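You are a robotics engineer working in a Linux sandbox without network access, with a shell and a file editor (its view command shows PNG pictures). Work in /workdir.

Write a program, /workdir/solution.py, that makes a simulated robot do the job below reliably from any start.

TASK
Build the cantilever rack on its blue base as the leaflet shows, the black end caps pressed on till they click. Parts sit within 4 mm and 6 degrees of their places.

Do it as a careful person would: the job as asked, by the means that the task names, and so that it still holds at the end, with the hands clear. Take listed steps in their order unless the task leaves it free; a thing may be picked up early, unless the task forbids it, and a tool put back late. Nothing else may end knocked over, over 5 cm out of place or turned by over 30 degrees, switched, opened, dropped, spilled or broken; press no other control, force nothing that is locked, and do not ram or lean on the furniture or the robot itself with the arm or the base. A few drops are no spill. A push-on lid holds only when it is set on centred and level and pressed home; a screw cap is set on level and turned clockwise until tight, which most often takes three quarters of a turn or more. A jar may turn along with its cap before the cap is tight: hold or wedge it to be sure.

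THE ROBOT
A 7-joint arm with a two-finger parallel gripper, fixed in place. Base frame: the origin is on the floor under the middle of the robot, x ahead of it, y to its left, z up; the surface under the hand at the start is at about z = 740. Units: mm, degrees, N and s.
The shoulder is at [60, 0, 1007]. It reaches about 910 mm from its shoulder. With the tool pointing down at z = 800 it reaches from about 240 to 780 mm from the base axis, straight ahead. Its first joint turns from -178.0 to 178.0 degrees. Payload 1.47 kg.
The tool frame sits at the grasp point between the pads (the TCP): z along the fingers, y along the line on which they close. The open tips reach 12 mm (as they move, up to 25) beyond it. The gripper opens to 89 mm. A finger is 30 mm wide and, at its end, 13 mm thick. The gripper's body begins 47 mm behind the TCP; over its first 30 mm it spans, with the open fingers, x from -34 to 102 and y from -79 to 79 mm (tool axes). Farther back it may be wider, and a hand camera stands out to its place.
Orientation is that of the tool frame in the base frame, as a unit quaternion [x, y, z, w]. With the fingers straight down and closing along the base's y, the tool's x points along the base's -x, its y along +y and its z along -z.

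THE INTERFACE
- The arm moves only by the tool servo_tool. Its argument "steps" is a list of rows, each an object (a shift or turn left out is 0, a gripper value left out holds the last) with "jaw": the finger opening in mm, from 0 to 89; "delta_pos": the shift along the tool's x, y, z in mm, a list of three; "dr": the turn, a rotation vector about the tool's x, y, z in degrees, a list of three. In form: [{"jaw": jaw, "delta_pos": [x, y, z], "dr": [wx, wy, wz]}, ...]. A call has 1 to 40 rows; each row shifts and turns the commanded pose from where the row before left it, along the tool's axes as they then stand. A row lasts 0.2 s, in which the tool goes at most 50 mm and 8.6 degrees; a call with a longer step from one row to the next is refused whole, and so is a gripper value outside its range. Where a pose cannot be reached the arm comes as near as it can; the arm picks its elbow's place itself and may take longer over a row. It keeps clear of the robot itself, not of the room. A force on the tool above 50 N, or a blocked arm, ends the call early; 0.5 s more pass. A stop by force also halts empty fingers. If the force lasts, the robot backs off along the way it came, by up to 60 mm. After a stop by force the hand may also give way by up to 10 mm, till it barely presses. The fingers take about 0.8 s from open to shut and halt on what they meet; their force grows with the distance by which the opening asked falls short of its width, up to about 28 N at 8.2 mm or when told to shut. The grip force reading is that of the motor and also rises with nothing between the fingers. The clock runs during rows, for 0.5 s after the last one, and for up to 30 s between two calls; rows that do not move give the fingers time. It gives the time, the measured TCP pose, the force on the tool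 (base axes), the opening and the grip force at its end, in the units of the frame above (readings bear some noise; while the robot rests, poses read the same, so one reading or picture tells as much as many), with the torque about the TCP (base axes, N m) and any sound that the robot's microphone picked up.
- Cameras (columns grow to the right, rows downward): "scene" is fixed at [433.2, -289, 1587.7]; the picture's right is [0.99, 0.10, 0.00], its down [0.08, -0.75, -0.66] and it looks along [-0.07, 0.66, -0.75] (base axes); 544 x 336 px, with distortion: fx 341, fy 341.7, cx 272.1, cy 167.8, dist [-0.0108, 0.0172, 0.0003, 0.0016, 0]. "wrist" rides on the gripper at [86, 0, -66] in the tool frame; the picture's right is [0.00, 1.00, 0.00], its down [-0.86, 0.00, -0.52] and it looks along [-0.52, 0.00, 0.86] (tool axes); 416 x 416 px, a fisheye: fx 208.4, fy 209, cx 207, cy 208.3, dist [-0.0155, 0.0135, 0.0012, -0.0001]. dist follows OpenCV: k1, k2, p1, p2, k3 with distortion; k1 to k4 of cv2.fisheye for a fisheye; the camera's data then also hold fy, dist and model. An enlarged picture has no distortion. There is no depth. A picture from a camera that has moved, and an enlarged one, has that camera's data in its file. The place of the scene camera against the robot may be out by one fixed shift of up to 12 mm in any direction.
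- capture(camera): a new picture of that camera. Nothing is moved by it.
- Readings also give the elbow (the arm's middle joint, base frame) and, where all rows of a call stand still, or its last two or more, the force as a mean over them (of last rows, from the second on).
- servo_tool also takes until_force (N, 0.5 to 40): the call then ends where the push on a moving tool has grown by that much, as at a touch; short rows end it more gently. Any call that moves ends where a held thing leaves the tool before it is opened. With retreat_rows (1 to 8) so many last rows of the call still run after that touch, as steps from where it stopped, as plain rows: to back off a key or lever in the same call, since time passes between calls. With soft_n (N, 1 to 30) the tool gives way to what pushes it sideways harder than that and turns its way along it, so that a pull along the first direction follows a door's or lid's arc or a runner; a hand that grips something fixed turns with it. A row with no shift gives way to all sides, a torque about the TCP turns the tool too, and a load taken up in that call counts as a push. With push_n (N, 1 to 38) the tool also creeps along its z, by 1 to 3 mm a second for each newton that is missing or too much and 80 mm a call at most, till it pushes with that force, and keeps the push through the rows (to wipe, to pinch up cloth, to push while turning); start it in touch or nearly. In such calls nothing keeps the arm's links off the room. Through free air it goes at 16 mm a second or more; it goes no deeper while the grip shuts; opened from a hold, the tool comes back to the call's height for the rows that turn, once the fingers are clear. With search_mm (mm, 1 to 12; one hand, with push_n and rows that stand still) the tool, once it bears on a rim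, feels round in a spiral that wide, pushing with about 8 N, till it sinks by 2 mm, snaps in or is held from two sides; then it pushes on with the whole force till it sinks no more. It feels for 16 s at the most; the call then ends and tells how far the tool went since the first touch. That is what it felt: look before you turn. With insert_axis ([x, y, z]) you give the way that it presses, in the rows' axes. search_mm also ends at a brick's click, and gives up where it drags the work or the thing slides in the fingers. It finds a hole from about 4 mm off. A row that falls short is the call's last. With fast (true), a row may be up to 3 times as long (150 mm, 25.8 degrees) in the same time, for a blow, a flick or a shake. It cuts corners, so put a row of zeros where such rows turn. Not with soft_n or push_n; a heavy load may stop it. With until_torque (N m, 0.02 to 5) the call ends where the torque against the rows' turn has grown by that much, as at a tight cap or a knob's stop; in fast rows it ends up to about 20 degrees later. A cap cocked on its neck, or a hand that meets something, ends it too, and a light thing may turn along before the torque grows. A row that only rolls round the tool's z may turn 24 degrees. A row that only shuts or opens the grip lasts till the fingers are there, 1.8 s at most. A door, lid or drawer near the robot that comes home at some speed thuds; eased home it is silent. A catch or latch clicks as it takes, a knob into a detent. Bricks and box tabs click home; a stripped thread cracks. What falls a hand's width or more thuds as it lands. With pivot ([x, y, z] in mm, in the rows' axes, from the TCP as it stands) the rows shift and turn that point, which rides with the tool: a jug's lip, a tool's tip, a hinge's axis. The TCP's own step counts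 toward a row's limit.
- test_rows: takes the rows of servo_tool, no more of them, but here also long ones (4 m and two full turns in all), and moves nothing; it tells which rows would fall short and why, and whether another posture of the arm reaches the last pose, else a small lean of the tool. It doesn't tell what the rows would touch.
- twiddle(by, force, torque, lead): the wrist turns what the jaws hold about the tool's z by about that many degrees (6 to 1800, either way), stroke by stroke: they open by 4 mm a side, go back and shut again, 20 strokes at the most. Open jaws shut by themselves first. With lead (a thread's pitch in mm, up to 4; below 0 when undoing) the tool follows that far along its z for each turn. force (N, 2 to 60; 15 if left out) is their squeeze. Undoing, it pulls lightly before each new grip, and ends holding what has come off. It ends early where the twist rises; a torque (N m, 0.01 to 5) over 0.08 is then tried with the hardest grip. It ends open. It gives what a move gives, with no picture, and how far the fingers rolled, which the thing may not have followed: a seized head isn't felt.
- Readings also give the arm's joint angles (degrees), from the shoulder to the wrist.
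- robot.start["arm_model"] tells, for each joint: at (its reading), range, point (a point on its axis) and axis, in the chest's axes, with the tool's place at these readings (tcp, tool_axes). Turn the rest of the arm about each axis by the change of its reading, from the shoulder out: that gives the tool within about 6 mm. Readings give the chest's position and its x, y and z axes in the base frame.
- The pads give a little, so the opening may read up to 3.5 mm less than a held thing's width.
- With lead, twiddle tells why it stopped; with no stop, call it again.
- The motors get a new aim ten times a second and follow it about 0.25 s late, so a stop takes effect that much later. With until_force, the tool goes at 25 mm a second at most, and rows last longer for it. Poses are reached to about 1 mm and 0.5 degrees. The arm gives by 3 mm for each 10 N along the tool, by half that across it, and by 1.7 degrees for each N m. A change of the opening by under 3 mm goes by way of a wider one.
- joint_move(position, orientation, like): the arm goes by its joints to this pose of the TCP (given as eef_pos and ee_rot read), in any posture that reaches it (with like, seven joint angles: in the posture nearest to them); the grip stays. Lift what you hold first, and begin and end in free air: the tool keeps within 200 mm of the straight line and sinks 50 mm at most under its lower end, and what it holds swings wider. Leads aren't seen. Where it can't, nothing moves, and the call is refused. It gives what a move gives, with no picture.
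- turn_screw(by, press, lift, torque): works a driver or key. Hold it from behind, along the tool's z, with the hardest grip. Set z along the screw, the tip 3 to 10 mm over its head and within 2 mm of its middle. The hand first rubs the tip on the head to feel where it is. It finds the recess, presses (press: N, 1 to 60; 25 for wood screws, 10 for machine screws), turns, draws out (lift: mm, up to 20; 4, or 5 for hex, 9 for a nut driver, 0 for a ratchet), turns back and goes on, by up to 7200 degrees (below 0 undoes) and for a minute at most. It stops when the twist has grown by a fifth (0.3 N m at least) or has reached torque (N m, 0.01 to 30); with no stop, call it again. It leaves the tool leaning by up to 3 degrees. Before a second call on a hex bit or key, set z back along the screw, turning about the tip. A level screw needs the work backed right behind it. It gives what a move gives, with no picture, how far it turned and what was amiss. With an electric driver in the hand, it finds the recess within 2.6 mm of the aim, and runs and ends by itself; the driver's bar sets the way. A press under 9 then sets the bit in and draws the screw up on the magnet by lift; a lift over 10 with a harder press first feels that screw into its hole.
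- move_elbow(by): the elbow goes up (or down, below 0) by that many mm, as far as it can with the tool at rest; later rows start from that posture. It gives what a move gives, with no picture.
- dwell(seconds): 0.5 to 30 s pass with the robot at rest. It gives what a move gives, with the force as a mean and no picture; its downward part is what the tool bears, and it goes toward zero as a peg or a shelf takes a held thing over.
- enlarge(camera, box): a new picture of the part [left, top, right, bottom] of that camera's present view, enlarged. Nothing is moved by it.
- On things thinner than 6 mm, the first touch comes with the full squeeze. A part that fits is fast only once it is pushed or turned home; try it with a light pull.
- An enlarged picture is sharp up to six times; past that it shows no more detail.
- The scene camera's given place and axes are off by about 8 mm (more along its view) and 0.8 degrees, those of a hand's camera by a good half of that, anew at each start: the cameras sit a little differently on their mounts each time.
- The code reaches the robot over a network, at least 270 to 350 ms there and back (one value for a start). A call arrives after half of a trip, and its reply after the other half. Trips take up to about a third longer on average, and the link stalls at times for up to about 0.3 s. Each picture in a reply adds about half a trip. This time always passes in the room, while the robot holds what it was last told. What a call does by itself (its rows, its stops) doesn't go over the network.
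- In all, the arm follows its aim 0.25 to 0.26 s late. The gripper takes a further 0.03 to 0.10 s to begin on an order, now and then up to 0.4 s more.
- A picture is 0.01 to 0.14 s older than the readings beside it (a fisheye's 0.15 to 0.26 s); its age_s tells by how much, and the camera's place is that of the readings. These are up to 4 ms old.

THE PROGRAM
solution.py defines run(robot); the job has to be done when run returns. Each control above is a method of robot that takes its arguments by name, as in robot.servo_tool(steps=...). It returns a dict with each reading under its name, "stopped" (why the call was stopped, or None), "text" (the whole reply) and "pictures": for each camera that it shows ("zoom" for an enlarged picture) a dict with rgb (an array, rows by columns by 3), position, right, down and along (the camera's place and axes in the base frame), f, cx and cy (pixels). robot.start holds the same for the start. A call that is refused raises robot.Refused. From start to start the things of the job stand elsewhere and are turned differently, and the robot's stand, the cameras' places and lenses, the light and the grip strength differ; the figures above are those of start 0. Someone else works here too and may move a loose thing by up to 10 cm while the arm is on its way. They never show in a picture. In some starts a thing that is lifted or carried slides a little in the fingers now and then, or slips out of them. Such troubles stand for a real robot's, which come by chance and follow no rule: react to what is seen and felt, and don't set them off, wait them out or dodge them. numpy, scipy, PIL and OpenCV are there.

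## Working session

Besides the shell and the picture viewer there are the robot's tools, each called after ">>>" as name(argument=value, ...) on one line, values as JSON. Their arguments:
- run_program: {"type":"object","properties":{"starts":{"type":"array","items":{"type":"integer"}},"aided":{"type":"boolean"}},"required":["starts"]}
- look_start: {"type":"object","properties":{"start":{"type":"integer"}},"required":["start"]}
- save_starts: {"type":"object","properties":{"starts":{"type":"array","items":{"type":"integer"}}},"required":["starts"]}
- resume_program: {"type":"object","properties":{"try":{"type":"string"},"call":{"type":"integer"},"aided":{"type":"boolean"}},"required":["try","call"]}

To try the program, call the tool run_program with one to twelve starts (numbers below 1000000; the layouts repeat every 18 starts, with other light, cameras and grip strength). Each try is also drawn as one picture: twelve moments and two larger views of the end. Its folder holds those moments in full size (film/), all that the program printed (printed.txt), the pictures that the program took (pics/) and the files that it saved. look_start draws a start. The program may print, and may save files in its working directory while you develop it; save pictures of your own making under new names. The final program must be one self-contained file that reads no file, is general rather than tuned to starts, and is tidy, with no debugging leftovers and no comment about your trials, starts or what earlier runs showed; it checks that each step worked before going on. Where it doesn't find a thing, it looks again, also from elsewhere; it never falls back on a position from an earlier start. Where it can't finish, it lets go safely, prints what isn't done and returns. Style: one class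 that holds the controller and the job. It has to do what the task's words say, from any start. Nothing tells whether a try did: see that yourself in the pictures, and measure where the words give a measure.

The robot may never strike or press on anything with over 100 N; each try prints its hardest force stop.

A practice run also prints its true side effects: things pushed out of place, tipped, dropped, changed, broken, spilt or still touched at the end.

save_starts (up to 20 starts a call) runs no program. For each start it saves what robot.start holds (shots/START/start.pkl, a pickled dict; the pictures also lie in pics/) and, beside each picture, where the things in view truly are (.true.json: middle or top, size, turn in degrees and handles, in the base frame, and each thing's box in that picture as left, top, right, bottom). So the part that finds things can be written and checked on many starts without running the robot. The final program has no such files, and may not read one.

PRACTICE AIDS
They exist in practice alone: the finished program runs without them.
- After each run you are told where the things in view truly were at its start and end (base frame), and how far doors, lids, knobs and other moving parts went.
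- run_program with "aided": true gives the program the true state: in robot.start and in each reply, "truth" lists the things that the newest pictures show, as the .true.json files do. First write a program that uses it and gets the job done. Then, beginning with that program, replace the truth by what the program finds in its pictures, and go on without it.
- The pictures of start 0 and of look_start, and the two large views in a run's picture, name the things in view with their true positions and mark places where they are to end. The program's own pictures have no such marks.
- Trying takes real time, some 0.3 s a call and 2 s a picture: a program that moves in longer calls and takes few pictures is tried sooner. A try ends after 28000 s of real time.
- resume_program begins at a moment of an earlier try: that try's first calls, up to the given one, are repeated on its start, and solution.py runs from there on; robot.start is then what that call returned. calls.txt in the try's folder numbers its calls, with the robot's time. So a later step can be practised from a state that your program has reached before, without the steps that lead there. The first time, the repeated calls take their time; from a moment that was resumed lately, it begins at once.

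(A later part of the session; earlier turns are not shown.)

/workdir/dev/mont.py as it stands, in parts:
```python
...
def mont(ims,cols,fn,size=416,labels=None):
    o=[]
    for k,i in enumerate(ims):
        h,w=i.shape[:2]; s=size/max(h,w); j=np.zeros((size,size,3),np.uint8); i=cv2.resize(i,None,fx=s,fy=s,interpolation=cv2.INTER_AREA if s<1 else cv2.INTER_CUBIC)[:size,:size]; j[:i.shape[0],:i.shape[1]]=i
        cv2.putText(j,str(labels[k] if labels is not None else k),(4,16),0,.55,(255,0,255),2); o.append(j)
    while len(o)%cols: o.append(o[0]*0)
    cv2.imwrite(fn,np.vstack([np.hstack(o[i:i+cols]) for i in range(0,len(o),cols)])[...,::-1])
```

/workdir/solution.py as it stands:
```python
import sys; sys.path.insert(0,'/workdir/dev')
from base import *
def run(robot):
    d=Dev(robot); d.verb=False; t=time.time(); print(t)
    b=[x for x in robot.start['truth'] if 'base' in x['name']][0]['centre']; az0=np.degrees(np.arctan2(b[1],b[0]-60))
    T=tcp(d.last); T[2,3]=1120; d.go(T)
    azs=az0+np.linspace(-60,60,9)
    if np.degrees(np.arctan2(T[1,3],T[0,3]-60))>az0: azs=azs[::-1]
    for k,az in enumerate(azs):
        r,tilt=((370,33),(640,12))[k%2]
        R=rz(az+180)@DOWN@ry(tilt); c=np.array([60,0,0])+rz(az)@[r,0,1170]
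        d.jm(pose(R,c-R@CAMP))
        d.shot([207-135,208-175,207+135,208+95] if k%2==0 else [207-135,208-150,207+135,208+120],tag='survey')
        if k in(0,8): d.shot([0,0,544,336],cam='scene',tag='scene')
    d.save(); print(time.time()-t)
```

>>> run_program(starts=[18,19,20,21,22,23,24,25,26], aided=true)

```text
start 18: the program ran to its end; ended at 28 s after 21 calls; force stops 0; side effects: none; picture: runs/007_start18/film.png
truly, at the start (base frame, mm): blue rack base middle [262.0, 375.0, 771.0], turned -48.0 degrees; blue upright middle [705.0, 274.0, 860.0], turned -17.0 degrees; blue upright middle [602.0, 323.0, 878.0], turned -112.0 degrees; orange arm middle [-5.0, 618.0, 774.0], turned -61.0 degrees; yellow stop pin middle [468.0, 388.0, 759.0], turned 28.0 degrees; orange arm middle [22.0, 569.0, 774.0], turned -61.0 degrees; yellow stop pin middle [413.0, 37.0, 759.0], turned 177.0 degrees; orange arm middle [-58.0, 664.0, 750.0], turned 149.0 degrees; yellow stop pin middle [350.0, 108.0, 759.0], turned -162.0 degrees; orange arm middle [137.0, 704.0, 773.0], turned -37.0 degrees; yellow stop pin middle [294.0, 203.0, 759.0], turned 148.0 degrees; orange arm middle [147.0, 567.0, 774.0], turned -15.0 degrees; yellow stop pin middle [621.0, 149.0, 759.0], turned -17.0 degrees; orange arm middle [-12.0, 469.0, 746.0], turned 153.0 degrees; yellow stop pin middle [528.0, 181.0, 759.0], turned -156.0 degrees; green back tie middle [433.0, 483.0, 762.0], turned 80.0 degrees
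truly, at the end (base frame, mm): blue rack base middle [262.0, 375.0, 771.0], turned -48.0 degrees; blue upright middle [705.0, 274.0, 860.0], turned -17.0 degrees; blue upright middle [602.0, 323.0, 878.0], turned -112.0 degrees; orange arm middle [-5.0, 618.0, 774.0], turned -61.0 degrees; yellow stop pin middle [468.0, 388.0, 759.0], turned 28.0 degrees; orange arm middle [22.0, 569.0, 774.0], turned -61.0 degrees; yellow stop pin middle [413.0, 37.0, 759.0], turned 177.0 degrees; orange arm middle [-58.0, 664.0, 750.0], turned 149.0 degrees; yellow stop pin middle [350.0, 108.0, 759.0], turned -162.0 degrees; orange arm middle [137.0, 704.0, 773.0], turned -37.0 degrees; yellow stop pin middle [294.0, 203.0, 759.0], turned 148.0 degrees; orange arm middle [147.0, 567.0, 774.0], turned -15.0 degrees; yellow stop pin middle [621.0, 149.0, 759.0], turned -17.0 degrees; orange arm middle [-12.0, 469.0, 746.0], turned 153.0 degrees; yellow stop pin middle [528.0, 181.0, 759.0], turned -156.0 degrees; green back tie middle [433.0, 483.0, 762.0], turned 80.0 degrees
1797846805.4778345
go [ 227.  392. 1120.] err [ 0.4 -0.3  0.8] [0. 0. 0.] F [-0.8, 0.3, -0.6] None sim 1.2 real 0.9 []
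refused it found no way there; nothing moved
36.24883008003235

start 19: the program ran to its end; ended at 29 s after 21 calls; force stops 0; side effects: none; picture: runs/007_start19/film.png
truly, at the start (base frame, mm): blue rack base middle [398.0, 310.0, 771.0], turned -41.0 degrees; blue upright middle [443.0, 121.0, 860.0], turned -152.0 degrees; blue upright middle [685.0, 326.0, 860.0], turned -179.0 degrees; orange arm middle [310.0, 548.0, 774.0], turned -99.0 degrees; yellow stop pin middle [704.0, 66.0, 759.0], turned 174.0 degrees; orange arm middle [104.0, 547.0, 750.0], turned -123.0 degrees; yellow stop pin middle [336.0, 186.0, 759.0], turned -77.0 degrees; orange arm middle [109.0, 456.0, 750.0], turned -147.0 degrees; yellow stop pin middle [396.0, 150.0, 759.0], turned -122.0 degrees; orange arm middle [187.0, 592.0, 750.0], turned -63.0 degrees; yellow stop pin middle [567.0, 283.0, 759.0], turned 25.0 degrees; orange arm middle [297.0, 717.0, 750.0], turned -95.0 degrees; yellow stop pin middle [627.0, -94.0, 759.0], turned 103.0 degrees; orange arm middle [390.0, 482.0, 760.0], turned -74.0 degrees; yellow stop pin middle [609.0, -18.0, 759.0], turned 84.0 degrees; green back tie middle [498.0, 405.0, 762.0], turned -35.0 degrees
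truly, at the end (base frame, mm): blue rack base middle [398.0, 310.0, 771.0], turned -41.0 degrees; blue upright middle [443.0, 121.0, 860.0], turned -152.0 degrees; blue upright middle [685.0, 326.0, 860.0], turned -179.0 degrees; orange arm middle [310.0, 548.0, 774.0], turned -99.0 degrees; yellow stop pin middle [704.0, 66.0, 759.0], turned 174.0 degrees; yellow stop pin middle [336.0, 186.0, 759.0], turned -77.0 degrees; orange arm middle [109.0, 456.0, 750.0], turned -147.0 degrees; yellow stop pin middle [396.0, 150.0, 759.0], turned -122.0 degrees; orange arm middle [187.0, 592.0, 750.0], turned -63.0 degrees; yellow stop pin middle [567.0, 283.0, 759.0], turned 25.0 degrees; orange arm middle [297.0, 717.0, 750.0], turned -95.0 degrees; yellow stop pin middle [627.0, -94.0, 759.0], turned 103.0 degrees; orange arm middle [390.0, 482.0, 760.0], turned -74.0 degrees; yellow stop pin middle [609.0, -18.0, 759.0], turned 84.0 degrees; green back tie middle [498.0, 405.0, 762.0], turned -35.0 degrees; green back tie middle [528.0, 447.0, 762.0], turned -37.0 degrees
1797846808.7799265
go [ 312.  386. 1120.] err [-0.1  0.5  0.7] [0. 0. 0.] F [0.1, 0.5, -0.2] None sim 1.3 real 1.0 []
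37.49710249900818

start 20: the program ran to its end; ended at 27 s after 21 calls; force stops 0; side effects: none; picture: runs/007_start20/film.png
truly, at the start (base frame, mm): blue rack base middle [332.0, 375.0, 771.0], turned -45.0 degrees; blue upright middle [487.0, 172.0, 785.0], turned -29.0 degrees; blue upright middle [595.0, 84.0, 860.0], turned 33.0 degrees; orange arm middle [148.0, 434.0, 759.0], turned 45.0 degrees; yellow stop pin middle [489.0, 112.0, 747.0], turned 45.0 degrees; orange arm middle [79.0, 650.0, 750.0], turned -7.0 degrees; yellow stop pin middle [279.0, 265.0, 759.0], turned -27.0 degrees; orange arm middle [173.0, 720.0, 755.0], turned -140.0 degrees; yellow stop pin middle [568.0, 460.0, 759.0], turned -169.0 degrees; orange arm middle [341.0, 589.0, 750.0], turned -36.0 degrees; yellow stop pin middle [221.0, 308.0, 759.0], turned -79.0 degrees; orange arm middle [193.0, 577.0, 759.0], turned 141.0 degrees; yellow stop pin middle [682.0, 176.0, 759.0], turned -97.0 degrees; orange arm middle [197.0, 504.0, 759.0], turned 144.0 degrees; yellow stop pin middle [610.0, 31.0, 759.0], turned -112.0 degrees; green back tie middle [660.0, 376.0, 747.0], turned -31.0 degrees
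truly, at the end (base frame, mm): blue rack base middle [332.0, 375.0, 771.0], turned -45.0 degrees; blue upright middle [487.0, 172.0, 785.0], turned -29.0 degrees; blue upright middle [595.0, 84.0, 860.0], turned 33.0 degrees; orange arm middle [148.0, 434.0, 759.0], turned 45.0 degrees; yellow stop pin middle [489.0, 112.0, 747.0], turned 45.0 degrees; orange arm middle [79.0, 650.0, 750.0], turned -7.0 degrees; yellow stop pin middle [279.0, 265.0, 759.0], turned -27.0 degrees; orange arm middle [173.0, 720.0, 755.0], turned -140.0 degrees; yellow stop pin middle [568.0, 460.0, 759.0], turned -169.0 degrees; orange arm middle [341.0, 589.0, 750.0], turned -36.0 degrees; yellow stop pin middle [221.0, 308.0, 759.0], turned -79.0 degrees; orange arm middle [193.0, 577.0, 759.0], turned 141.0 degrees; yellow stop pin middle [682.0, 176.0, 759.0], turned -97.0 degrees; orange arm middle [197.0, 504.0, 759.0], turned 144.0 degrees; yellow stop pin middle [610.0, 31.0, 759.0], turned -112.0 degrees; green back tie middle [660.0, 376.0, 747.0], turned -31.0 degrees
1797846783.4895995
go [ 460.  272. 1120.] err [ 0.8 -0.4  0. ] [ 0.   -0.11  0.  ] F [-0.3, -0.1, -0.1] None sim 1.3 real 0.8 []
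refused it found no way there; nothing moved
35.294498682022095

start 21: the program ran to its end; ended at 27 s after 21 calls; force stops 0; side effects: none; picture: runs/007_start21/film.png
truly, at the start (base frame, mm): blue rack base middle [135.0, 453.0, 771.0], turned -3.0 degrees; blue upright middle [507.0, 450.0, 860.0], turned -45.0 degrees; blue upright middle [413.0, 356.0, 860.0], turned -169.0 degrees; orange arm middle [-193.0, 408.0, 763.0], turned 23.0 degrees; yellow stop pin middle [498.0, 550.0, 759.0], turned -97.0 degrees; orange arm middle [-304.0, 528.0, 750.0], turned -173.0 degrees; yellow stop pin middle [453.0, 515.0, 759.0], turned 44.0 degrees; orange arm middle [-112.0, 455.0, 774.0], turned -3.0 degrees; yellow stop pin middle [497.0, 337.0, 759.0], turned -99.0 degrees; orange arm middle [-38.0, 336.0, 750.0], turned 83.0 degrees; yellow stop pin middle [316.0, 337.0, 759.0], turned 137.0 degrees; orange arm middle [-167.0, 570.0, 774.0], turned 140.0 degrees; yellow stop pin middle [437.0, 410.0, 759.0], turned -71.0 degrees; orange arm middle [-32.0, 624.0, 763.0], turned 28.0 degrees; yellow stop pin middle [217.0, 325.0, 759.0], turned 98.0 degrees; green back tie middle [228.0, 715.0, 747.0], turned -76.0 degrees
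truly, at the end (base frame, mm): blue rack base middle [135.0, 453.0, 771.0], turned -3.0 degrees; blue upright middle [507.0, 450.0, 860.0], turned -45.0 degrees; blue upright middle [413.0, 356.0, 860.0], turned -169.0 degrees; orange arm middle [-193.0, 408.0, 763.0], turned 23.0 degrees; yellow stop pin middle [498.0, 550.0, 759.0], turned -97.0 degrees; orange arm middle [-304.0, 528.0, 750.0], turned -173.0 degrees; yellow stop pin middle [453.0, 515.0, 759.0], turned 44.0 degrees; orange arm middle [-112.0, 455.0, 774.0], turned -3.0 degrees; yellow stop pin middle [497.0, 337.0, 759.0], turned -99.0 degrees; orange arm middle [-38.0, 336.0, 750.0], turned 83.0 degrees; yellow stop pin middle [316.0, 337.0, 759.0], turned 137.0 degrees; orange arm middle [-167.0, 570.0, 774.0], turned 140.0 degrees; yellow stop pin middle [437.0, 410.0, 759.0], turned -71.0 degrees; orange arm middle [-32.0, 624.0, 763.0], turned 28.0 degrees; yellow stop pin middle [217.0, 325.0, 759.0], turned 98.0 degrees; green back tie middle [228.0, 715.0, 747.0], turned -76.0 degrees
1797846826.3895285
go [ 326.  256. 1120.] err [-0.9  0.7  1.4] [-0.11 -0.11  0.  ] F [0.4, -0.1, 0.2] None sim 1.4 real 1.1 []
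refused it found no way there; nothing moved
refused it found no way there; nothing moved
36.25096797943115

start 22: the program ran to its end; ended at 27 s after 21 calls; force stops 0; side effects: none; picture: runs/007_start22/film.png
truly, at the start (base frame, mm): blue rack base middle [245.0, 393.0, 771.0], turned -11.0 degrees; blue upright middle [683.0, 520.0, 860.0], turned 31.0 degrees; blue upright middle [517.0, 502.0, 878.0], turned -161.0 degrees; orange arm middle [-59.0, 323.0, 755.0], turned 99.0 degrees; yellow stop pin middle [455.0, 469.0, 759.0], turned 1.0 degrees; orange arm middle [15.0, 476.0, 765.0], turned 5.0 degrees; yellow stop pin middle [487.0, 296.0, 759.0], turned 9.0 degrees; orange arm middle [-21.0, 585.0, 755.0], turned -106.0 degrees; yellow stop pin middle [400.0, 526.0, 759.0], turned -33.0 degrees; orange arm middle [-119.0, 392.0, 750.0], turned 103.0 degrees; yellow stop pin middle [646.0, 412.0, 759.0], turned 142.0 degrees; orange arm middle [-104.0, 470.0, 750.0], turned 45.0 degrees; yellow stop pin middle [570.0, 311.0, 759.0], turned 17.0 degrees; orange arm middle [92.0, 604.0, 763.0], turned 102.0 degrees; yellow stop pin middle [397.0, 287.0, 759.0], turned -52.0 degrees; green back tie middle [412.0, 665.0, 747.0], turned -90.0 degrees
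truly, at the end (base frame, mm): blue rack base middle [245.0, 393.0, 771.0], turned -11.0 degrees; blue upright middle [683.0, 520.0, 860.0], turned 31.0 degrees; blue upright middle [517.0, 502.0, 878.0], turned -161.0 degrees; orange arm middle [-59.0, 323.0, 755.0], turned 99.0 degrees; yellow stop pin middle [455.0, 469.0, 759.0], turned 1.0 degrees; orange arm middle [15.0, 476.0, 765.0], turned 5.0 degrees; yellow stop pin middle [487.0, 296.0, 759.0], turned 9.0 degrees; orange arm middle [-21.0, 585.0, 755.0], turned -106.0 degrees; yellow stop pin middle [400.0, 526.0, 759.0], turned -33.0 degrees; orange arm middle [-119.0, 392.0, 750.0], turned 103.0 degrees; yellow stop pin middle [646.0, 412.0, 759.0], turned 142.0 degrees; orange arm middle [-104.0, 470.0, 750.0], turned 45.0 degrees; yellow stop pin middle [570.0, 311.0, 759.0], turned 17.0 degrees; orange arm middle [92.0, 604.0, 763.0], turned 102.0 degrees; yellow stop pin middle [397.0, 287.0, 759.0], turned -52.0 degrees; green back tie middle [412.0, 665.0, 747.0], turned -90.0 degrees
1797846805.11151
go [  76.  406. 1120.] err [-0.1 -0.2  0.6] [ 0.    0.   -0.11] F [-0.2, 0.2, -0.5] None sim 0.9 real 0.7 []
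refused it found no way there; nothing moved
35.09196972846985

start 23: the program ran to its end; ended at 30 s after 21 calls; force stops 0; side effects: none; picture: runs/007_start23/film.png
truly, at the start (base frame, mm): blue rack base middle [336.0, 367.0, 771.0], turned -91.0 degrees; blue upright middle [428.0, 635.0, 860.0], turned 1.0 degrees; blue upright middle [749.0, 502.0, 860.0], turned 69.0 degrees; orange arm middle [-74.0, 309.0, 758.0], turned -7.0 degrees; yellow stop pin middle [472.0, 675.0, 759.0], turned 102.0 degrees; orange arm middle [-12.0, 581.0, 750.0], turned 3.0 degrees; yellow stop pin middle [779.0, 344.0, 759.0], turned -98.0 degrees; orange arm middle [177.0, 540.0, 750.0], turned -2.0 degrees; yellow stop pin middle [439.0, 527.0, 759.0], turned -67.0 degrees; orange arm middle [-138.0, 383.0, 750.0], turned 84.0 degrees; yellow stop pin middle [477.0, 336.0, 759.0], turned -120.0 degrees; orange arm middle [40.0, 498.0, 774.0], turned -7.0 degrees; yellow stop pin middle [460.0, 414.0, 759.0], turned 92.0 degrees; orange arm middle [-54.0, 490.0, 758.0], turned -90.0 degrees; yellow stop pin middle [691.0, 291.0, 759.0], turned 162.0 degrees; green back tie middle [309.0, 516.0, 762.0], turned 3.0 degrees
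truly, at the end (base frame, mm): blue rack base middle [336.0, 367.0, 771.0], turned -91.0 degrees; blue upright middle [428.0, 635.0, 860.0], turned 1.0 degrees; blue upright middle [749.0, 502.0, 860.0], turned 69.0 degrees; orange arm middle [-74.0, 309.0, 758.0], turned -7.0 degrees; yellow stop pin middle [472.0, 675.0, 759.0], turned 102.0 degrees; orange arm middle [-12.0, 581.0, 750.0], turned 3.0 degrees; yellow stop pin middle [779.0, 344.0, 759.0], turned -98.0 degrees; orange arm middle [177.0, 540.0, 750.0], turned -2.0 degrees; yellow stop pin middle [439.0, 527.0, 759.0], turned -67.0 degrees; orange arm middle [-138.0, 383.0, 750.0], turned 84.0 degrees; yellow stop pin middle [477.0, 336.0, 759.0], turned -120.0 degrees; orange arm middle [40.0, 498.0, 774.0], turned -7.0 degrees; yellow stop pin middle [460.0, 414.0, 759.0], turned 92.0 degrees; orange arm middle [-54.0, 490.0, 758.0], turned -90.0 degrees; yellow stop pin middle [691.0, 291.0, 759.0], turned 162.0 degrees; green back tie middle [309.0, 516.0, 762.0], turned 3.0 degrees
1797846782.7213745
go [ 182.  394. 1120.] err [0.4 0.3 1.2] [-0.11  0.    0.  ] F [-0.3, 0.4, -0.7] None sim 1.3 real 0.9 []
37.226988554000854

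start 24: the program ran to its end; ended at 33 s after 21 calls; force stops 0; side effects: none; picture: runs/007_start24/film.png
truly, at the start (base frame, mm): blue rack base middle [337.0, 273.0, 771.0], turned -42.0 degrees; blue upright middle [427.0, 393.0, 780.0], turned -139.0 degrees; blue upright middle [540.0, 163.0, 860.0], turned 49.0 degrees; orange arm middle [32.0, 513.0, 750.0], turned -176.0 degrees; yellow stop pin middle [703.0, 77.0, 759.0], turned 42.0 degrees; orange arm middle [267.0, 422.0, 753.0], turned 145.0 degrees; yellow stop pin middle [547.0, -27.0, 759.0], turned 43.0 degrees; orange arm middle [203.0, 425.0, 774.0], turned -43.0 degrees; yellow stop pin middle [467.0, 317.0, 759.0], turned 39.0 degrees; orange arm middle [172.0, 679.0, 750.0], turned -4.0 degrees; yellow stop pin middle [432.0, 123.0, 765.0], turned -27.0 degrees; orange arm middle [182.0, 509.0, 773.0], turned -40.0 degrees; yellow stop pin middle [311.0, 143.0, 759.0], turned 28.0 degrees; orange arm middle [154.0, 352.0, 751.0], turned 65.0 degrees; yellow stop pin middle [627.0, 612.0, 747.0], turned -78.0 degrees; green back tie middle [637.0, 371.0, 747.0], turned -40.0 degrees
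truly, at the end (base frame, mm): blue rack base middle [337.0, 273.0, 771.0], turned -42.0 degrees; blue upright middle [427.0, 393.0, 780.0], turned -139.0 degrees; blue upright middle [540.0, 163.0, 860.0], turned 49.0 degrees; orange arm middle [32.0, 513.0, 750.0], turned -176.0 degrees; yellow stop pin middle [703.0, 77.0, 759.0], turned 42.0 degrees; orange arm middle [267.0, 422.0, 753.0], turned 145.0 degrees; yellow stop pin middle [547.0, -27.0, 759.0], turned 43.0 degrees; orange arm middle [203.0, 425.0, 774.0], turned -43.0 degrees; yellow stop pin middle [467.0, 317.0, 759.0], turned 39.0 degrees; orange arm middle [172.0, 679.0, 750.0], turned -4.0 degrees; yellow stop pin middle [432.0, 123.0, 765.0], turned -27.0 degrees; orange arm middle [182.0, 509.0, 773.0], turned -40.0 degrees; yellow stop pin middle [311.0, 143.0, 759.0], turned 28.0 degrees; orange arm middle [154.0, 352.0, 751.0], turned 65.0 degrees; yellow stop pin middle [627.0, 612.0, 747.0], turned -78.0 degrees; green back tie middle [637.0, 371.0, 747.0], turned -40.0 degrees
1797846785.3743548
go [ 387.  253. 1120.] err [ 0.2 -0.5 -0.3] [ 0.   -0.11  0.  ] F [0.5, 0.7, 0.4] None sim 1.2 real 1.0 []
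39.76106357574463

start 25: the program ran to its end; ended at 31 s after 21 calls; force stops 0; side effects: none; picture: runs/007_start25/film.png
truly, at the start (base frame, mm): blue rack base middle [360.0, 361.0, 771.0], turned -179.0 degrees; blue upright middle [619.0, 167.0, 860.0], turned 34.0 degrees; blue upright middle [417.0, 220.0, 860.0], turned -35.0 degrees; orange arm middle [395.0, 727.0, 750.0], turned 158.0 degrees; yellow stop pin middle [347.0, 236.0, 759.0], turned -126.0 degrees; orange arm middle [331.0, 600.0, 759.0], turned 47.0 degrees; yellow stop pin middle [705.0, 169.0, 759.0], turned 107.0 degrees; orange arm middle [396.0, 574.0, 774.0], turned 27.0 degrees; yellow stop pin middle [636.0, 0.0, 759.0], turned 122.0 degrees; orange arm middle [519.0, 676.0, 750.0], turned 6.0 degrees; yellow stop pin middle [388.0, 7.0, 759.0], turned -144.0 degrees; orange arm middle [522.0, 569.0, 774.0], turned -90.0 degrees; yellow stop pin middle [680.0, 341.0, 759.0], turned -68.0 degrees; orange arm middle [523.0, 513.0, 774.0], turned -90.0 degrees; yellow stop pin middle [461.0, -135.0, 759.0], turned 179.0 degrees; green back tie middle [513.0, 323.0, 762.0], turned 95.0 degrees
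truly, at the end (base frame, mm): blue rack base middle [360.0, 361.0, 771.0], turned -179.0 degrees; blue upright middle [619.0, 167.0, 860.0], turned 34.0 degrees; blue upright middle [417.0, 220.0, 860.0], turned -35.0 degrees; orange arm middle [395.0, 727.0, 750.0], turned 158.0 degrees; yellow stop pin middle [347.0, 236.0, 759.0], turned -126.0 degrees; orange arm middle [331.0, 600.0, 759.0], turned 47.0 degrees; yellow stop pin middle [705.0, 169.0, 759.0], turned 107.0 degrees; orange arm middle [396.0, 574.0, 774.0], turned 27.0 degrees; yellow stop pin middle [636.0, 0.0, 759.0], turned 122.0 degrees; orange arm middle [519.0, 676.0, 750.0], turned 6.0 degrees; yellow stop pin middle [388.0, 7.0, 759.0], turned -144.0 degrees; orange arm middle [522.0, 569.0, 774.0], turned -90.0 degrees; yellow stop pin middle [680.0, 341.0, 759.0], turned -68.0 degrees; orange arm middle [523.0, 513.0, 774.0], turned -90.0 degrees; yellow stop pin middle [461.0, -135.0, 759.0], turned 179.0 degrees; green back tie middle [513.0, 323.0, 762.0], turned 95.0 degrees
1797846802.5718331
go [ 533.  -32. 1120.] err [-0.2  0.5  0.1] [ 0.11 -0.11  0.  ] F [1.0, 0.7, -0.2] None sim 1.3 real 0.8 []
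38.917672872543335

start 26: the program ran to its end; ended at 30 s after 21 calls; force stops 0; side effects: none; picture: runs/007_start26/film.png
truly, at the start (base frame, mm): blue rack base middle [507.0, 226.0, 771.0], turned -87.0 degrees; blue upright middle [547.0, -153.0, 860.0], turned 35.0 degrees; blue upright middle [611.0, 192.0, 765.0], turned 159.0 degrees; orange arm middle [562.0, 548.0, 765.0], turned -95.0 degrees; yellow stop pin middle [394.0, 262.0, 759.0], turned -116.0 degrees; orange arm middle [467.0, 645.0, 755.0], turned -81.0 degrees; yellow stop pin middle [612.0, -193.0, 759.0], turned -78.0 degrees; orange arm middle [409.0, 491.0, 759.0], turned 98.0 degrees; yellow stop pin middle [406.0, 91.0, 759.0], turned -84.0 degrees; orange arm middle [689.0, 598.0, 750.0], turned 2.0 degrees; yellow stop pin middle [537.0, 344.0, 747.0], turned 101.0 degrees; orange arm middle [577.0, 476.0, 774.0], turned -112.0 degrees; yellow stop pin middle [731.0, -64.0, 759.0], turned 84.0 degrees; orange arm middle [555.0, 379.0, 754.0], turned 89.0 degrees; yellow stop pin middle [395.0, 227.0, 759.0], turned 81.0 degrees; green back tie middle [788.0, 129.0, 747.0], turned -104.0 degrees
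truly, at the end (base frame, mm): blue rack base middle [507.0, 226.0, 771.0], turned -87.0 degrees; blue upright middle [547.0, -153.0, 860.0], turned 35.0 degrees; blue upright middle [611.0, 192.0, 765.0], turned 159.0 degrees; orange arm middle [562.0, 548.0, 765.0], turned -95.0 degrees; yellow stop pin middle [394.0, 262.0, 759.0], turned -116.0 degrees; orange arm middle [467.0, 645.0, 755.0], turned -81.0 degrees; yellow stop pin middle [612.0, -193.0, 759.0], turned -78.0 degrees; orange arm middle [409.0, 491.0, 759.0], turned 98.0 degrees; yellow stop pin middle [406.0, 91.0, 759.0], turned -84.0 degrees; orange arm middle [689.0, 598.0, 750.0], turned 2.0 degrees; yellow stop pin middle [537.0, 344.0, 747.0], turned 101.0 degrees; orange arm middle [577.0, 476.0, 774.0], turned -112.0 degrees; yellow stop pin middle [731.0, -64.0, 759.0], turned 84.0 degrees; orange arm middle [555.0, 379.0, 754.0], turned 89.0 degrees; yellow stop pin middle [395.0, 227.0, 759.0], turned 81.0 degrees; green back tie middle [788.0, 129.0, 747.0], turned -104.0 degrees
1797846784.554106
go [ 406. -222. 1120.] err [ 0.3 -1.5 -0.5] [0. 0. 0.] F [-0.4, 0.0, -0.2] None sim 1.1 real 0.6 []
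37.8408784866333
```

```bash
cd /workdir; for f in runs/*start{18,19,20,21,22}/printed.txt; do grep -v ^go $f | tr '\n' ' '; echo; done
```

```text
1797846805.4778345 refused it found no way there; nothing moved 36.24883008003235 
1797846808.7799265 37.49710249900818 
1797846783.4895995 refused it found no way there; nothing moved 35.294498682022095 
1797846826.3895285 refused it found no way there; nothing moved refused it found no way there; nothing moved 36.25096797943115 
1797846805.11151 refused it found no way there; nothing moved 35.09196972846985 
```

```bash
cd /workdir; sed -i 's/d.save(); print(time.time()-t)/d.save()/; s/; print(t)$//' solution.py; python3 -c "
import sys,pickle;sys.path.insert(0,'dev');from mont import *
ims=[];lab=[]
for s in (20,21,25):
    P,L=pickle.load(open(f'runs/007_start{s}/data.pkl','rb'))
    for l in L: print(s,np.round(l['eef_pos']),l['joint angles']) if s<22 else 0
    ims+=[p['rgb'] for p in P if p['cam']=='wrist'][:8:1]
mont(ims,6,'/tmp/a.png',320)
"
```

```text
20 [ 459.  271. 1120.] [24.6, 1.8, 9.9, 89.7, -0.3, 88.5, -145.5]
20 [ 392.  -34. 1068.] [-6.4, -56.4, 0.4, 155.8, 0.5, 47.6, -0.3]
20 [ 623.   90. 1087.] [5.3, 8.2, 4.2, 90.8, -0.8, 69.0, 0.6]
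20 [ 365.  136. 1068.] [23.5, -56.6, 0.5, 156.0, 0.8, 47.3, -0.7]
20 [ 502.  360. 1088.] [34.4, 8.3, 5.2, 90.5, -0.9, 69.3, 0.8]
20 [ 256.  270. 1068.] [52.5, -56.4, 1.1, 155.8, 1.9, 47.5, -1.2]
20 [ 264.  532. 1088.] [61.6, 8.4, 8.1, 90.4, -1.2, 69.4, 0.6]
20 [  94.  332. 1068.] [82.6, -56.7, 1.2, 156.1, 1.8, 47.4, -1.4]
20 [ -29.  563. 1088.] [91.0, 8.5, 9.0, 90.4, -1.8, 69.3, 1.3]
21 [ 327.  257. 1119.] [45.9, -20.0, -1.6, 112.1, -0.5, 87.9, -135.6]
21 [ 372.  118. 1068.] [19.6, -56.4, 0.8, 155.8, 1.1, 47.5, -0.9]
21 [ 523.  332. 1087.] [29.6, 8.1, 6.5, 90.8, -0.8, 69.0, 0.6]
21 [ 271.  257. 1067.] [49.5, -56.5, 0.9, 155.9, 1.1, 47.7, -0.9]
21 [ 295.  519. 1087.] [59.2, 8.1, 7.1, 91.0, -1.0, 68.9, 0.6]
21 [ 114.  329. 1067.] [78.8, -56.6, 1.6, 156.0, 1.9, 47.4, -1.1]
21 [   4.  567. 1087.] [89.3, 8.3, 7.0, 90.6, -1.2, 69.3, 0.9]
21 [ -58.  312. 1068.] [108.0, -56.3, 2.1, 155.7, 2.8, 47.7, -2.0]
```

View /tmp/a.png

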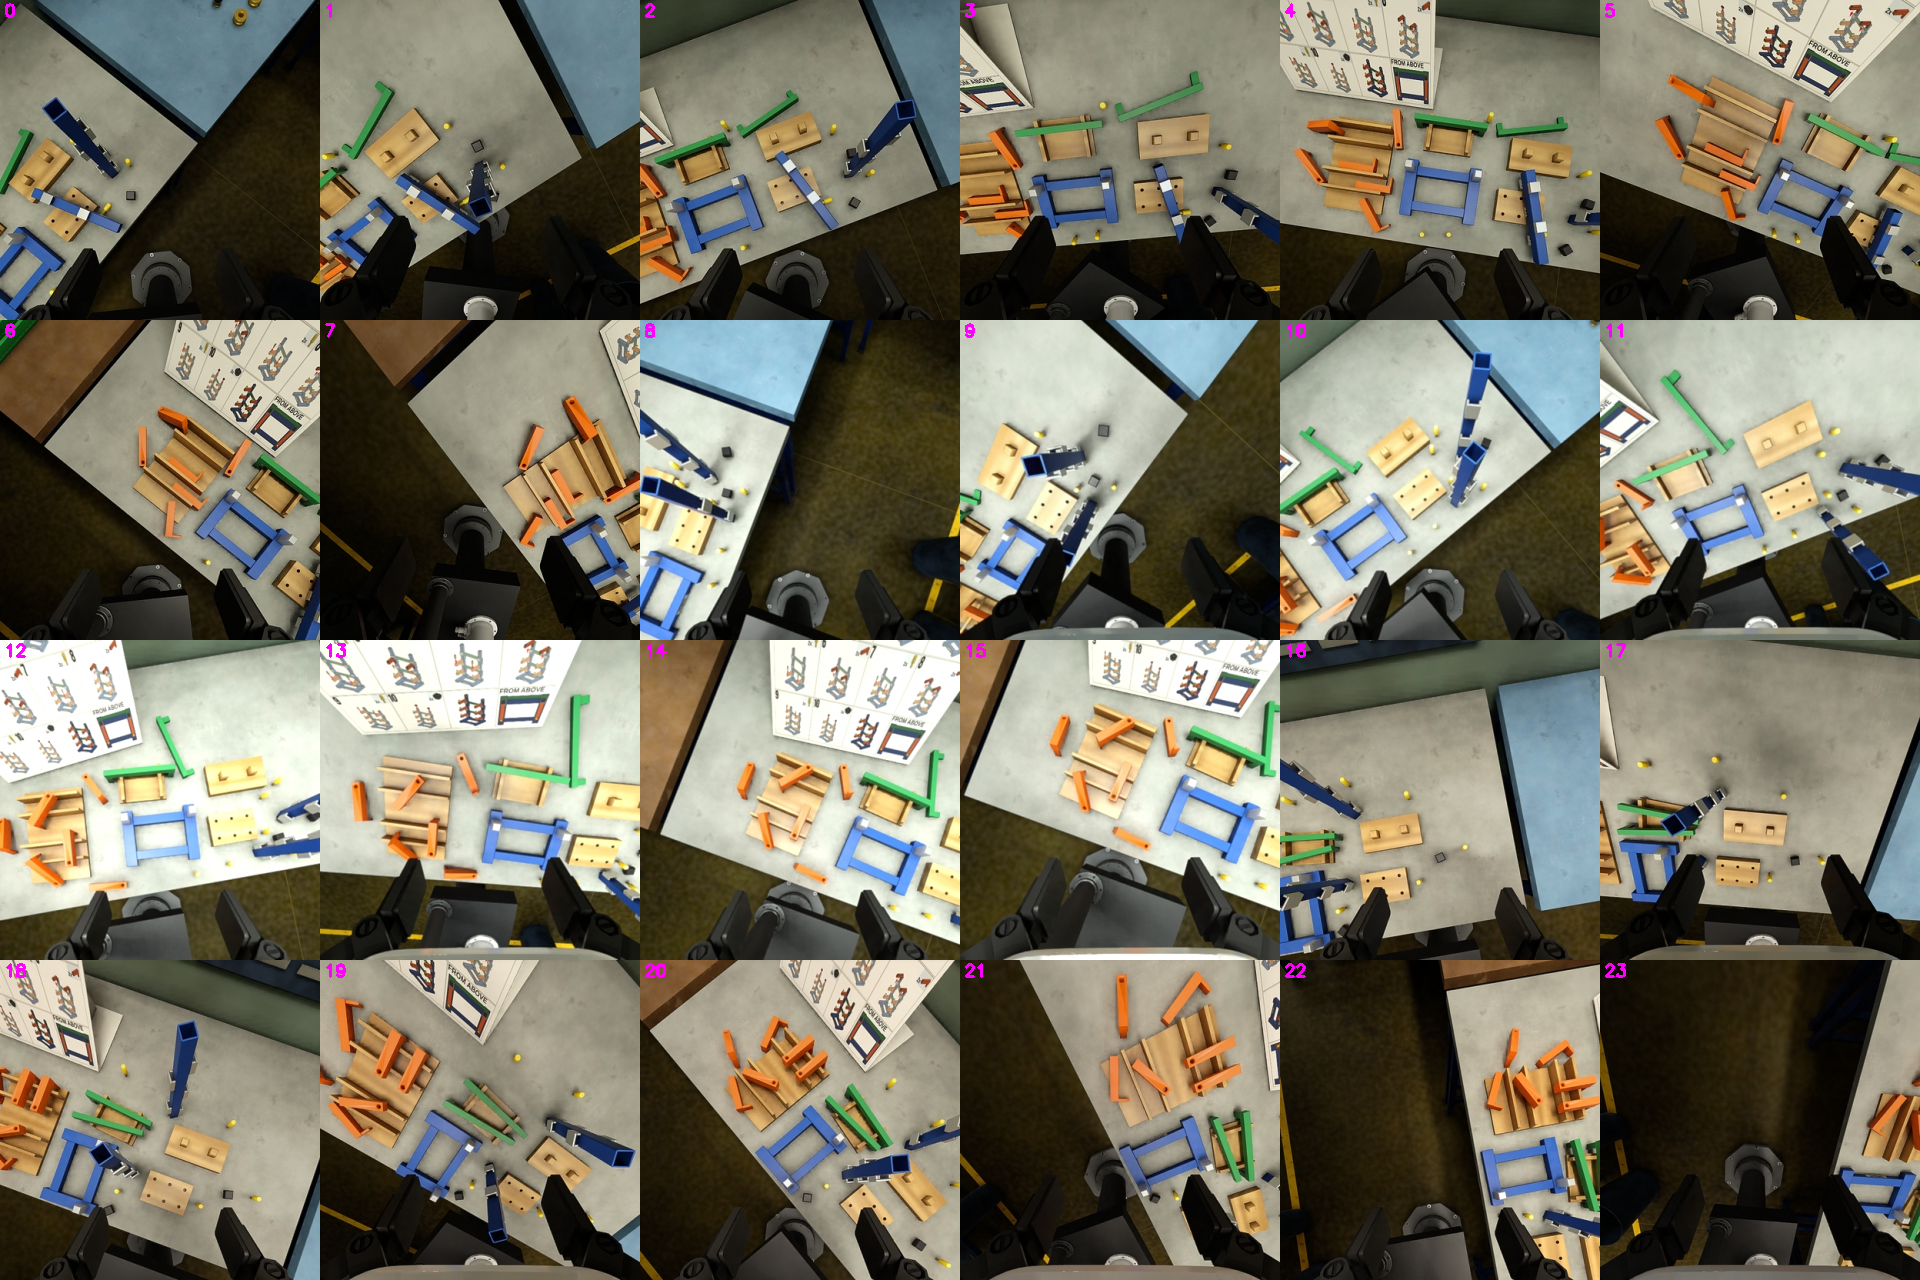

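```bash
cd /workdir; ls; cat dev/base.py; cat solution.py; ls runs shots
```

```text
dev
pics
runs
shots
solution.py
start0
import numpy as np, pickle, time, cv2
from scipy.spatial.transform import Rotation as Rot
def pose(R=None,p=(0,0,0)):
    T=np.eye(4); T[:3,3]=p
    if R is not None: T[:3,:3]=R
    return T
def inv(T):
    R=T[:3,:3].T; return pose(R,-R@T[:3,3])
def rv(v): return Rot.from_rotvec(np.radians(v)).as_matrix()
def rz(a): return rv([0,0,a])
def ry(a): return rv([0,a,0])
def rx(a): return rv([a,0,0])
DOWN=np.diag([-1.,1,-1])
def tcp(r): return pose(Rot.from_quat(r['ee_rot']).as_matrix(),r['eef_pos'])
class Dev:
    def __init__(s,robot):
        s.r=robot; s.last=robot.start; s.log=[]; s.pics=[]; s.t0=time.time()
    def note(s,r,tag=''):
        s.last=r; s.log.append({k:v for k,v in r.items() if k not in('pictures','truth')}); return r
    def rows(s,A,B,v=45,w=8):
        dp=B[:3,3]-A[:3,3]; dr=Rot.from_matrix(A[:3,:3].T@B[:3,:3]).as_rotvec()
        n=int(max(1,np.ceil(np.linalg.norm(dp)/v),np.ceil(np.degrees(np.linalg.norm(dr))/w)))
        out=[];R=A[:3,:3]
        for i in range(n):
            out.append({'delta_pos':(R.T@dp/n).tolist(),'dr':np.degrees(dr/n).tolist()}); R=R@Rot.from_rotvec(dr/n).as_matrix()
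        return out
    def go(s,B,v=45,w=8,**k):
        t=time.time(); t0=s.last['time']
        r=s.note(s.r.servo_tool(steps=s.rows(tcp(s.last),B,v,w)[:40],**k))
        E=inv(B)@tcp(r)
        print('go',np.round(B[:3,3]),'err',np.round(E[:3,3],1),np.round(Rot.from_matrix(E[:3,:3]).as_rotvec(degrees=True),2),'F',r['force'],r['stopped'],'sim %.1f real %.1f'%(r['time']-t0,time.time()-t),list(r['pictures']))
        return r
    def jaw(s,j):
        r=s.note(s.r.servo_tool(steps=[{'jaw':j}])); print('jaw',j,r['finger_gap'],r['gripper_force'],r['stopped']); return r
    def shot(s,box=None,cam='wrist',tag=''):
        t=time.time()
        r=s.r.enlarge(camera=cam,box=box) if box is not None else s.r.capture(camera=cam)
        p=dict(r['pictures']['zoom' if box is not None else cam]); p.update(T=tcp(s.last),tag=tag,box=box,cam=cam,gap=s.last['finger_gap'],truth=r.get('truth'))
        s.pics.append(p); s.lastshot=r; return p
    def save(s): pickle.dump((s.pics,s.log),open('data.pkl','wb'))
CAMP=np.array([86,0,-66.]); CAMA=np.array([-0.5175,0,0.8557])
def lookat(p,d,yaw,tilt=0):
    R=rz(yaw)@DOWN@ry(tilt)
    return pose(R,np.array(p)-R@(CAMP+CAMA*d))

JP=np.array([[60,0,1007],[60,0,1007],[60,0,1300],[112.5,0,1300],[35,0,1642.5],[35,0,1642.5],[-41,0,1739.5]],float)
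JA=np.array([[0,0,1],[0,1,0],[0,0,1],[0,1,0],[0,0,1],[0,1,0],[0,0,1]],float)
HOME=pose(np.diag([-1.,-1,1]),[-41,0,1889.25])
LO=np.array([-175,-116,-175,-3,-175,-95,-175.]); HI=np.array([175,118,175,181,175,178,175.])
def fkn(q):
    q=np.radians(np.atleast_2d(q)); n=len(q); R=np.tile(np.eye(3),(n,1,1)); t=np.zeros((n,3)); P=[];A=[]
    for j in range(7):
        c,s=np.cos(q[:,j]),np.sin(q[:,j]); J=np.zeros((n,3,3))
        if j%2==0: J[:,0,0]=c;J[:,0,1]=-s;J[:,1,0]=s;J[:,1,1]=c;J[:,2,2]=1
        else: J[:,0,0]=c;J[:,0,2]=s;J[:,2,0]=-s;J[:,2,2]=c;J[:,1,1]=1
        p=R@JP[j]+t; P.append(p); A.append(R@JA[j]); R=R@J; t=p-R@JP[j]
    T=np.tile(np.eye(4),(n,1,1)); T[:,:3,:3]=R@HOME[:3,:3]; T[:,:3,3]=R@HOME[:3,3]+t
    return T,np.stack(P,1),np.stack(A,1)
def ik(T,q=None,it=60):
    if q is None:
        az=np.degrees(np.arctan2(T[1,3],T[0,3]-60)); yaw=np.degrees(np.arctan2(T[1,0],T[0,0]))
        q=np.array([az,0,0,110,0,70,np.clip((az-yaw+180)%360-180,-160,160)])
    q=np.array(q,float)
    for i in range(it):
        F,P,A=fkn(q);F=F[0]
        e=np.r_[T[:3,3]-F[:3,3],200*Rot.from_matrix(T[:3,:3]@F[:3,:3].T).as_rotvec()]
        J=np.hstack([np.cross(A[0],F[:3,3]-P[0]),200*A[0]]).T; J[:,2]*=0.2
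        d=J.T@np.linalg.solve(J@J.T+100*np.eye(6),e); d[2]*=.2; d=np.degrees(d); d*=min(1,20/max(abs(d).max(),1e-9))
        q=np.clip(q+d,LO+3,HI-3)
    return q,np.linalg.norm(e)
def jm(s,T,q=None):
    q,e=ik(T,q); t=time.time(); t0=s.last['time']
    if e>1: print('no ik',T[:3,3],e); return None
    try: r=s.note(s.r.joint_move(position=T[:3,3].tolist(),orientation=Rot.from_matrix(T[:3,:3]).as_quat().tolist(),like=q.tolist()))
    except s.r.Refused as x: print('refused',x); return None
    E=inv(T)@tcp(r)
    if s.verb: print('jm',np.round(T[:3,3]),'err',np.round(E[:3,3],1),'dq',np.round(r['joint angles']-q).tolist(),r['stopped'],'sim %.1f real %.1f'%(r['time']-t0,time.time()-t))
    return r
Dev.jm=jm; Dev.verb=True
def still(s,n=1): return s.note(s.r.servo_tool(steps=[{}]*n))
Dev.still=still
def view(s,p,d,yaw,tilt,half,tag='',hop=None):
    T=lookat(p,d,yaw,tilt)
    if s.jm(T) is None: return
    s.note(s.r.dwell(seconds=0.6))
    for h in np.atleast_1d(half): s.shot([207-int(h),208-int(h),207+int(h),208+int(h)],tag=tag)
Dev.view=view
import sys; sys.path.insert(0,'/workdir/dev')
from base import *
def run(robot):
    d=Dev(robot); d.verb=False; t=time.time()
    b=[x for x in robot.start['truth'] if 'base' in x['name']][0]['centre']; az0=np.degrees(np.arctan2(b[1],b[0]-60))
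    T=tcp(d.last); T[2,3]=1120; d.go(T)
    azs=az0+np.linspace(-60,60,9)
    if np.degrees(np.arctan2(T[1,3],T[0,3]-60))>az0: azs=azs[::-1]
    for k,az in enumerate(azs):
        r,tilt=((370,33),(640,12))[k%2]
        R=rz(az+180)@DOWN@ry(tilt); c=np.array([60,0,0])+rz(az)@[r,0,1170]
        d.jm(pose(R,c-R@CAMP))
        d.shot([207-135,208-175,207+135,208+95] if k%2==0 else [207-135,208-150,207+135,208+120],tag='survey')
        if k in(0,8): d.shot([0,0,544,336],cam='scene',tag='scene')
    d.save()
runs:
002_start14
003_start14
004_start14
005_start14
006_start14
007_start18
007_start19
007_start20
007_start21
007_start22
007_start23
007_start24
007_start25
007_start26

shots:
0
1
10
11
12
13
14
15
16
17
2
3
4
5
6
7
8
9
```

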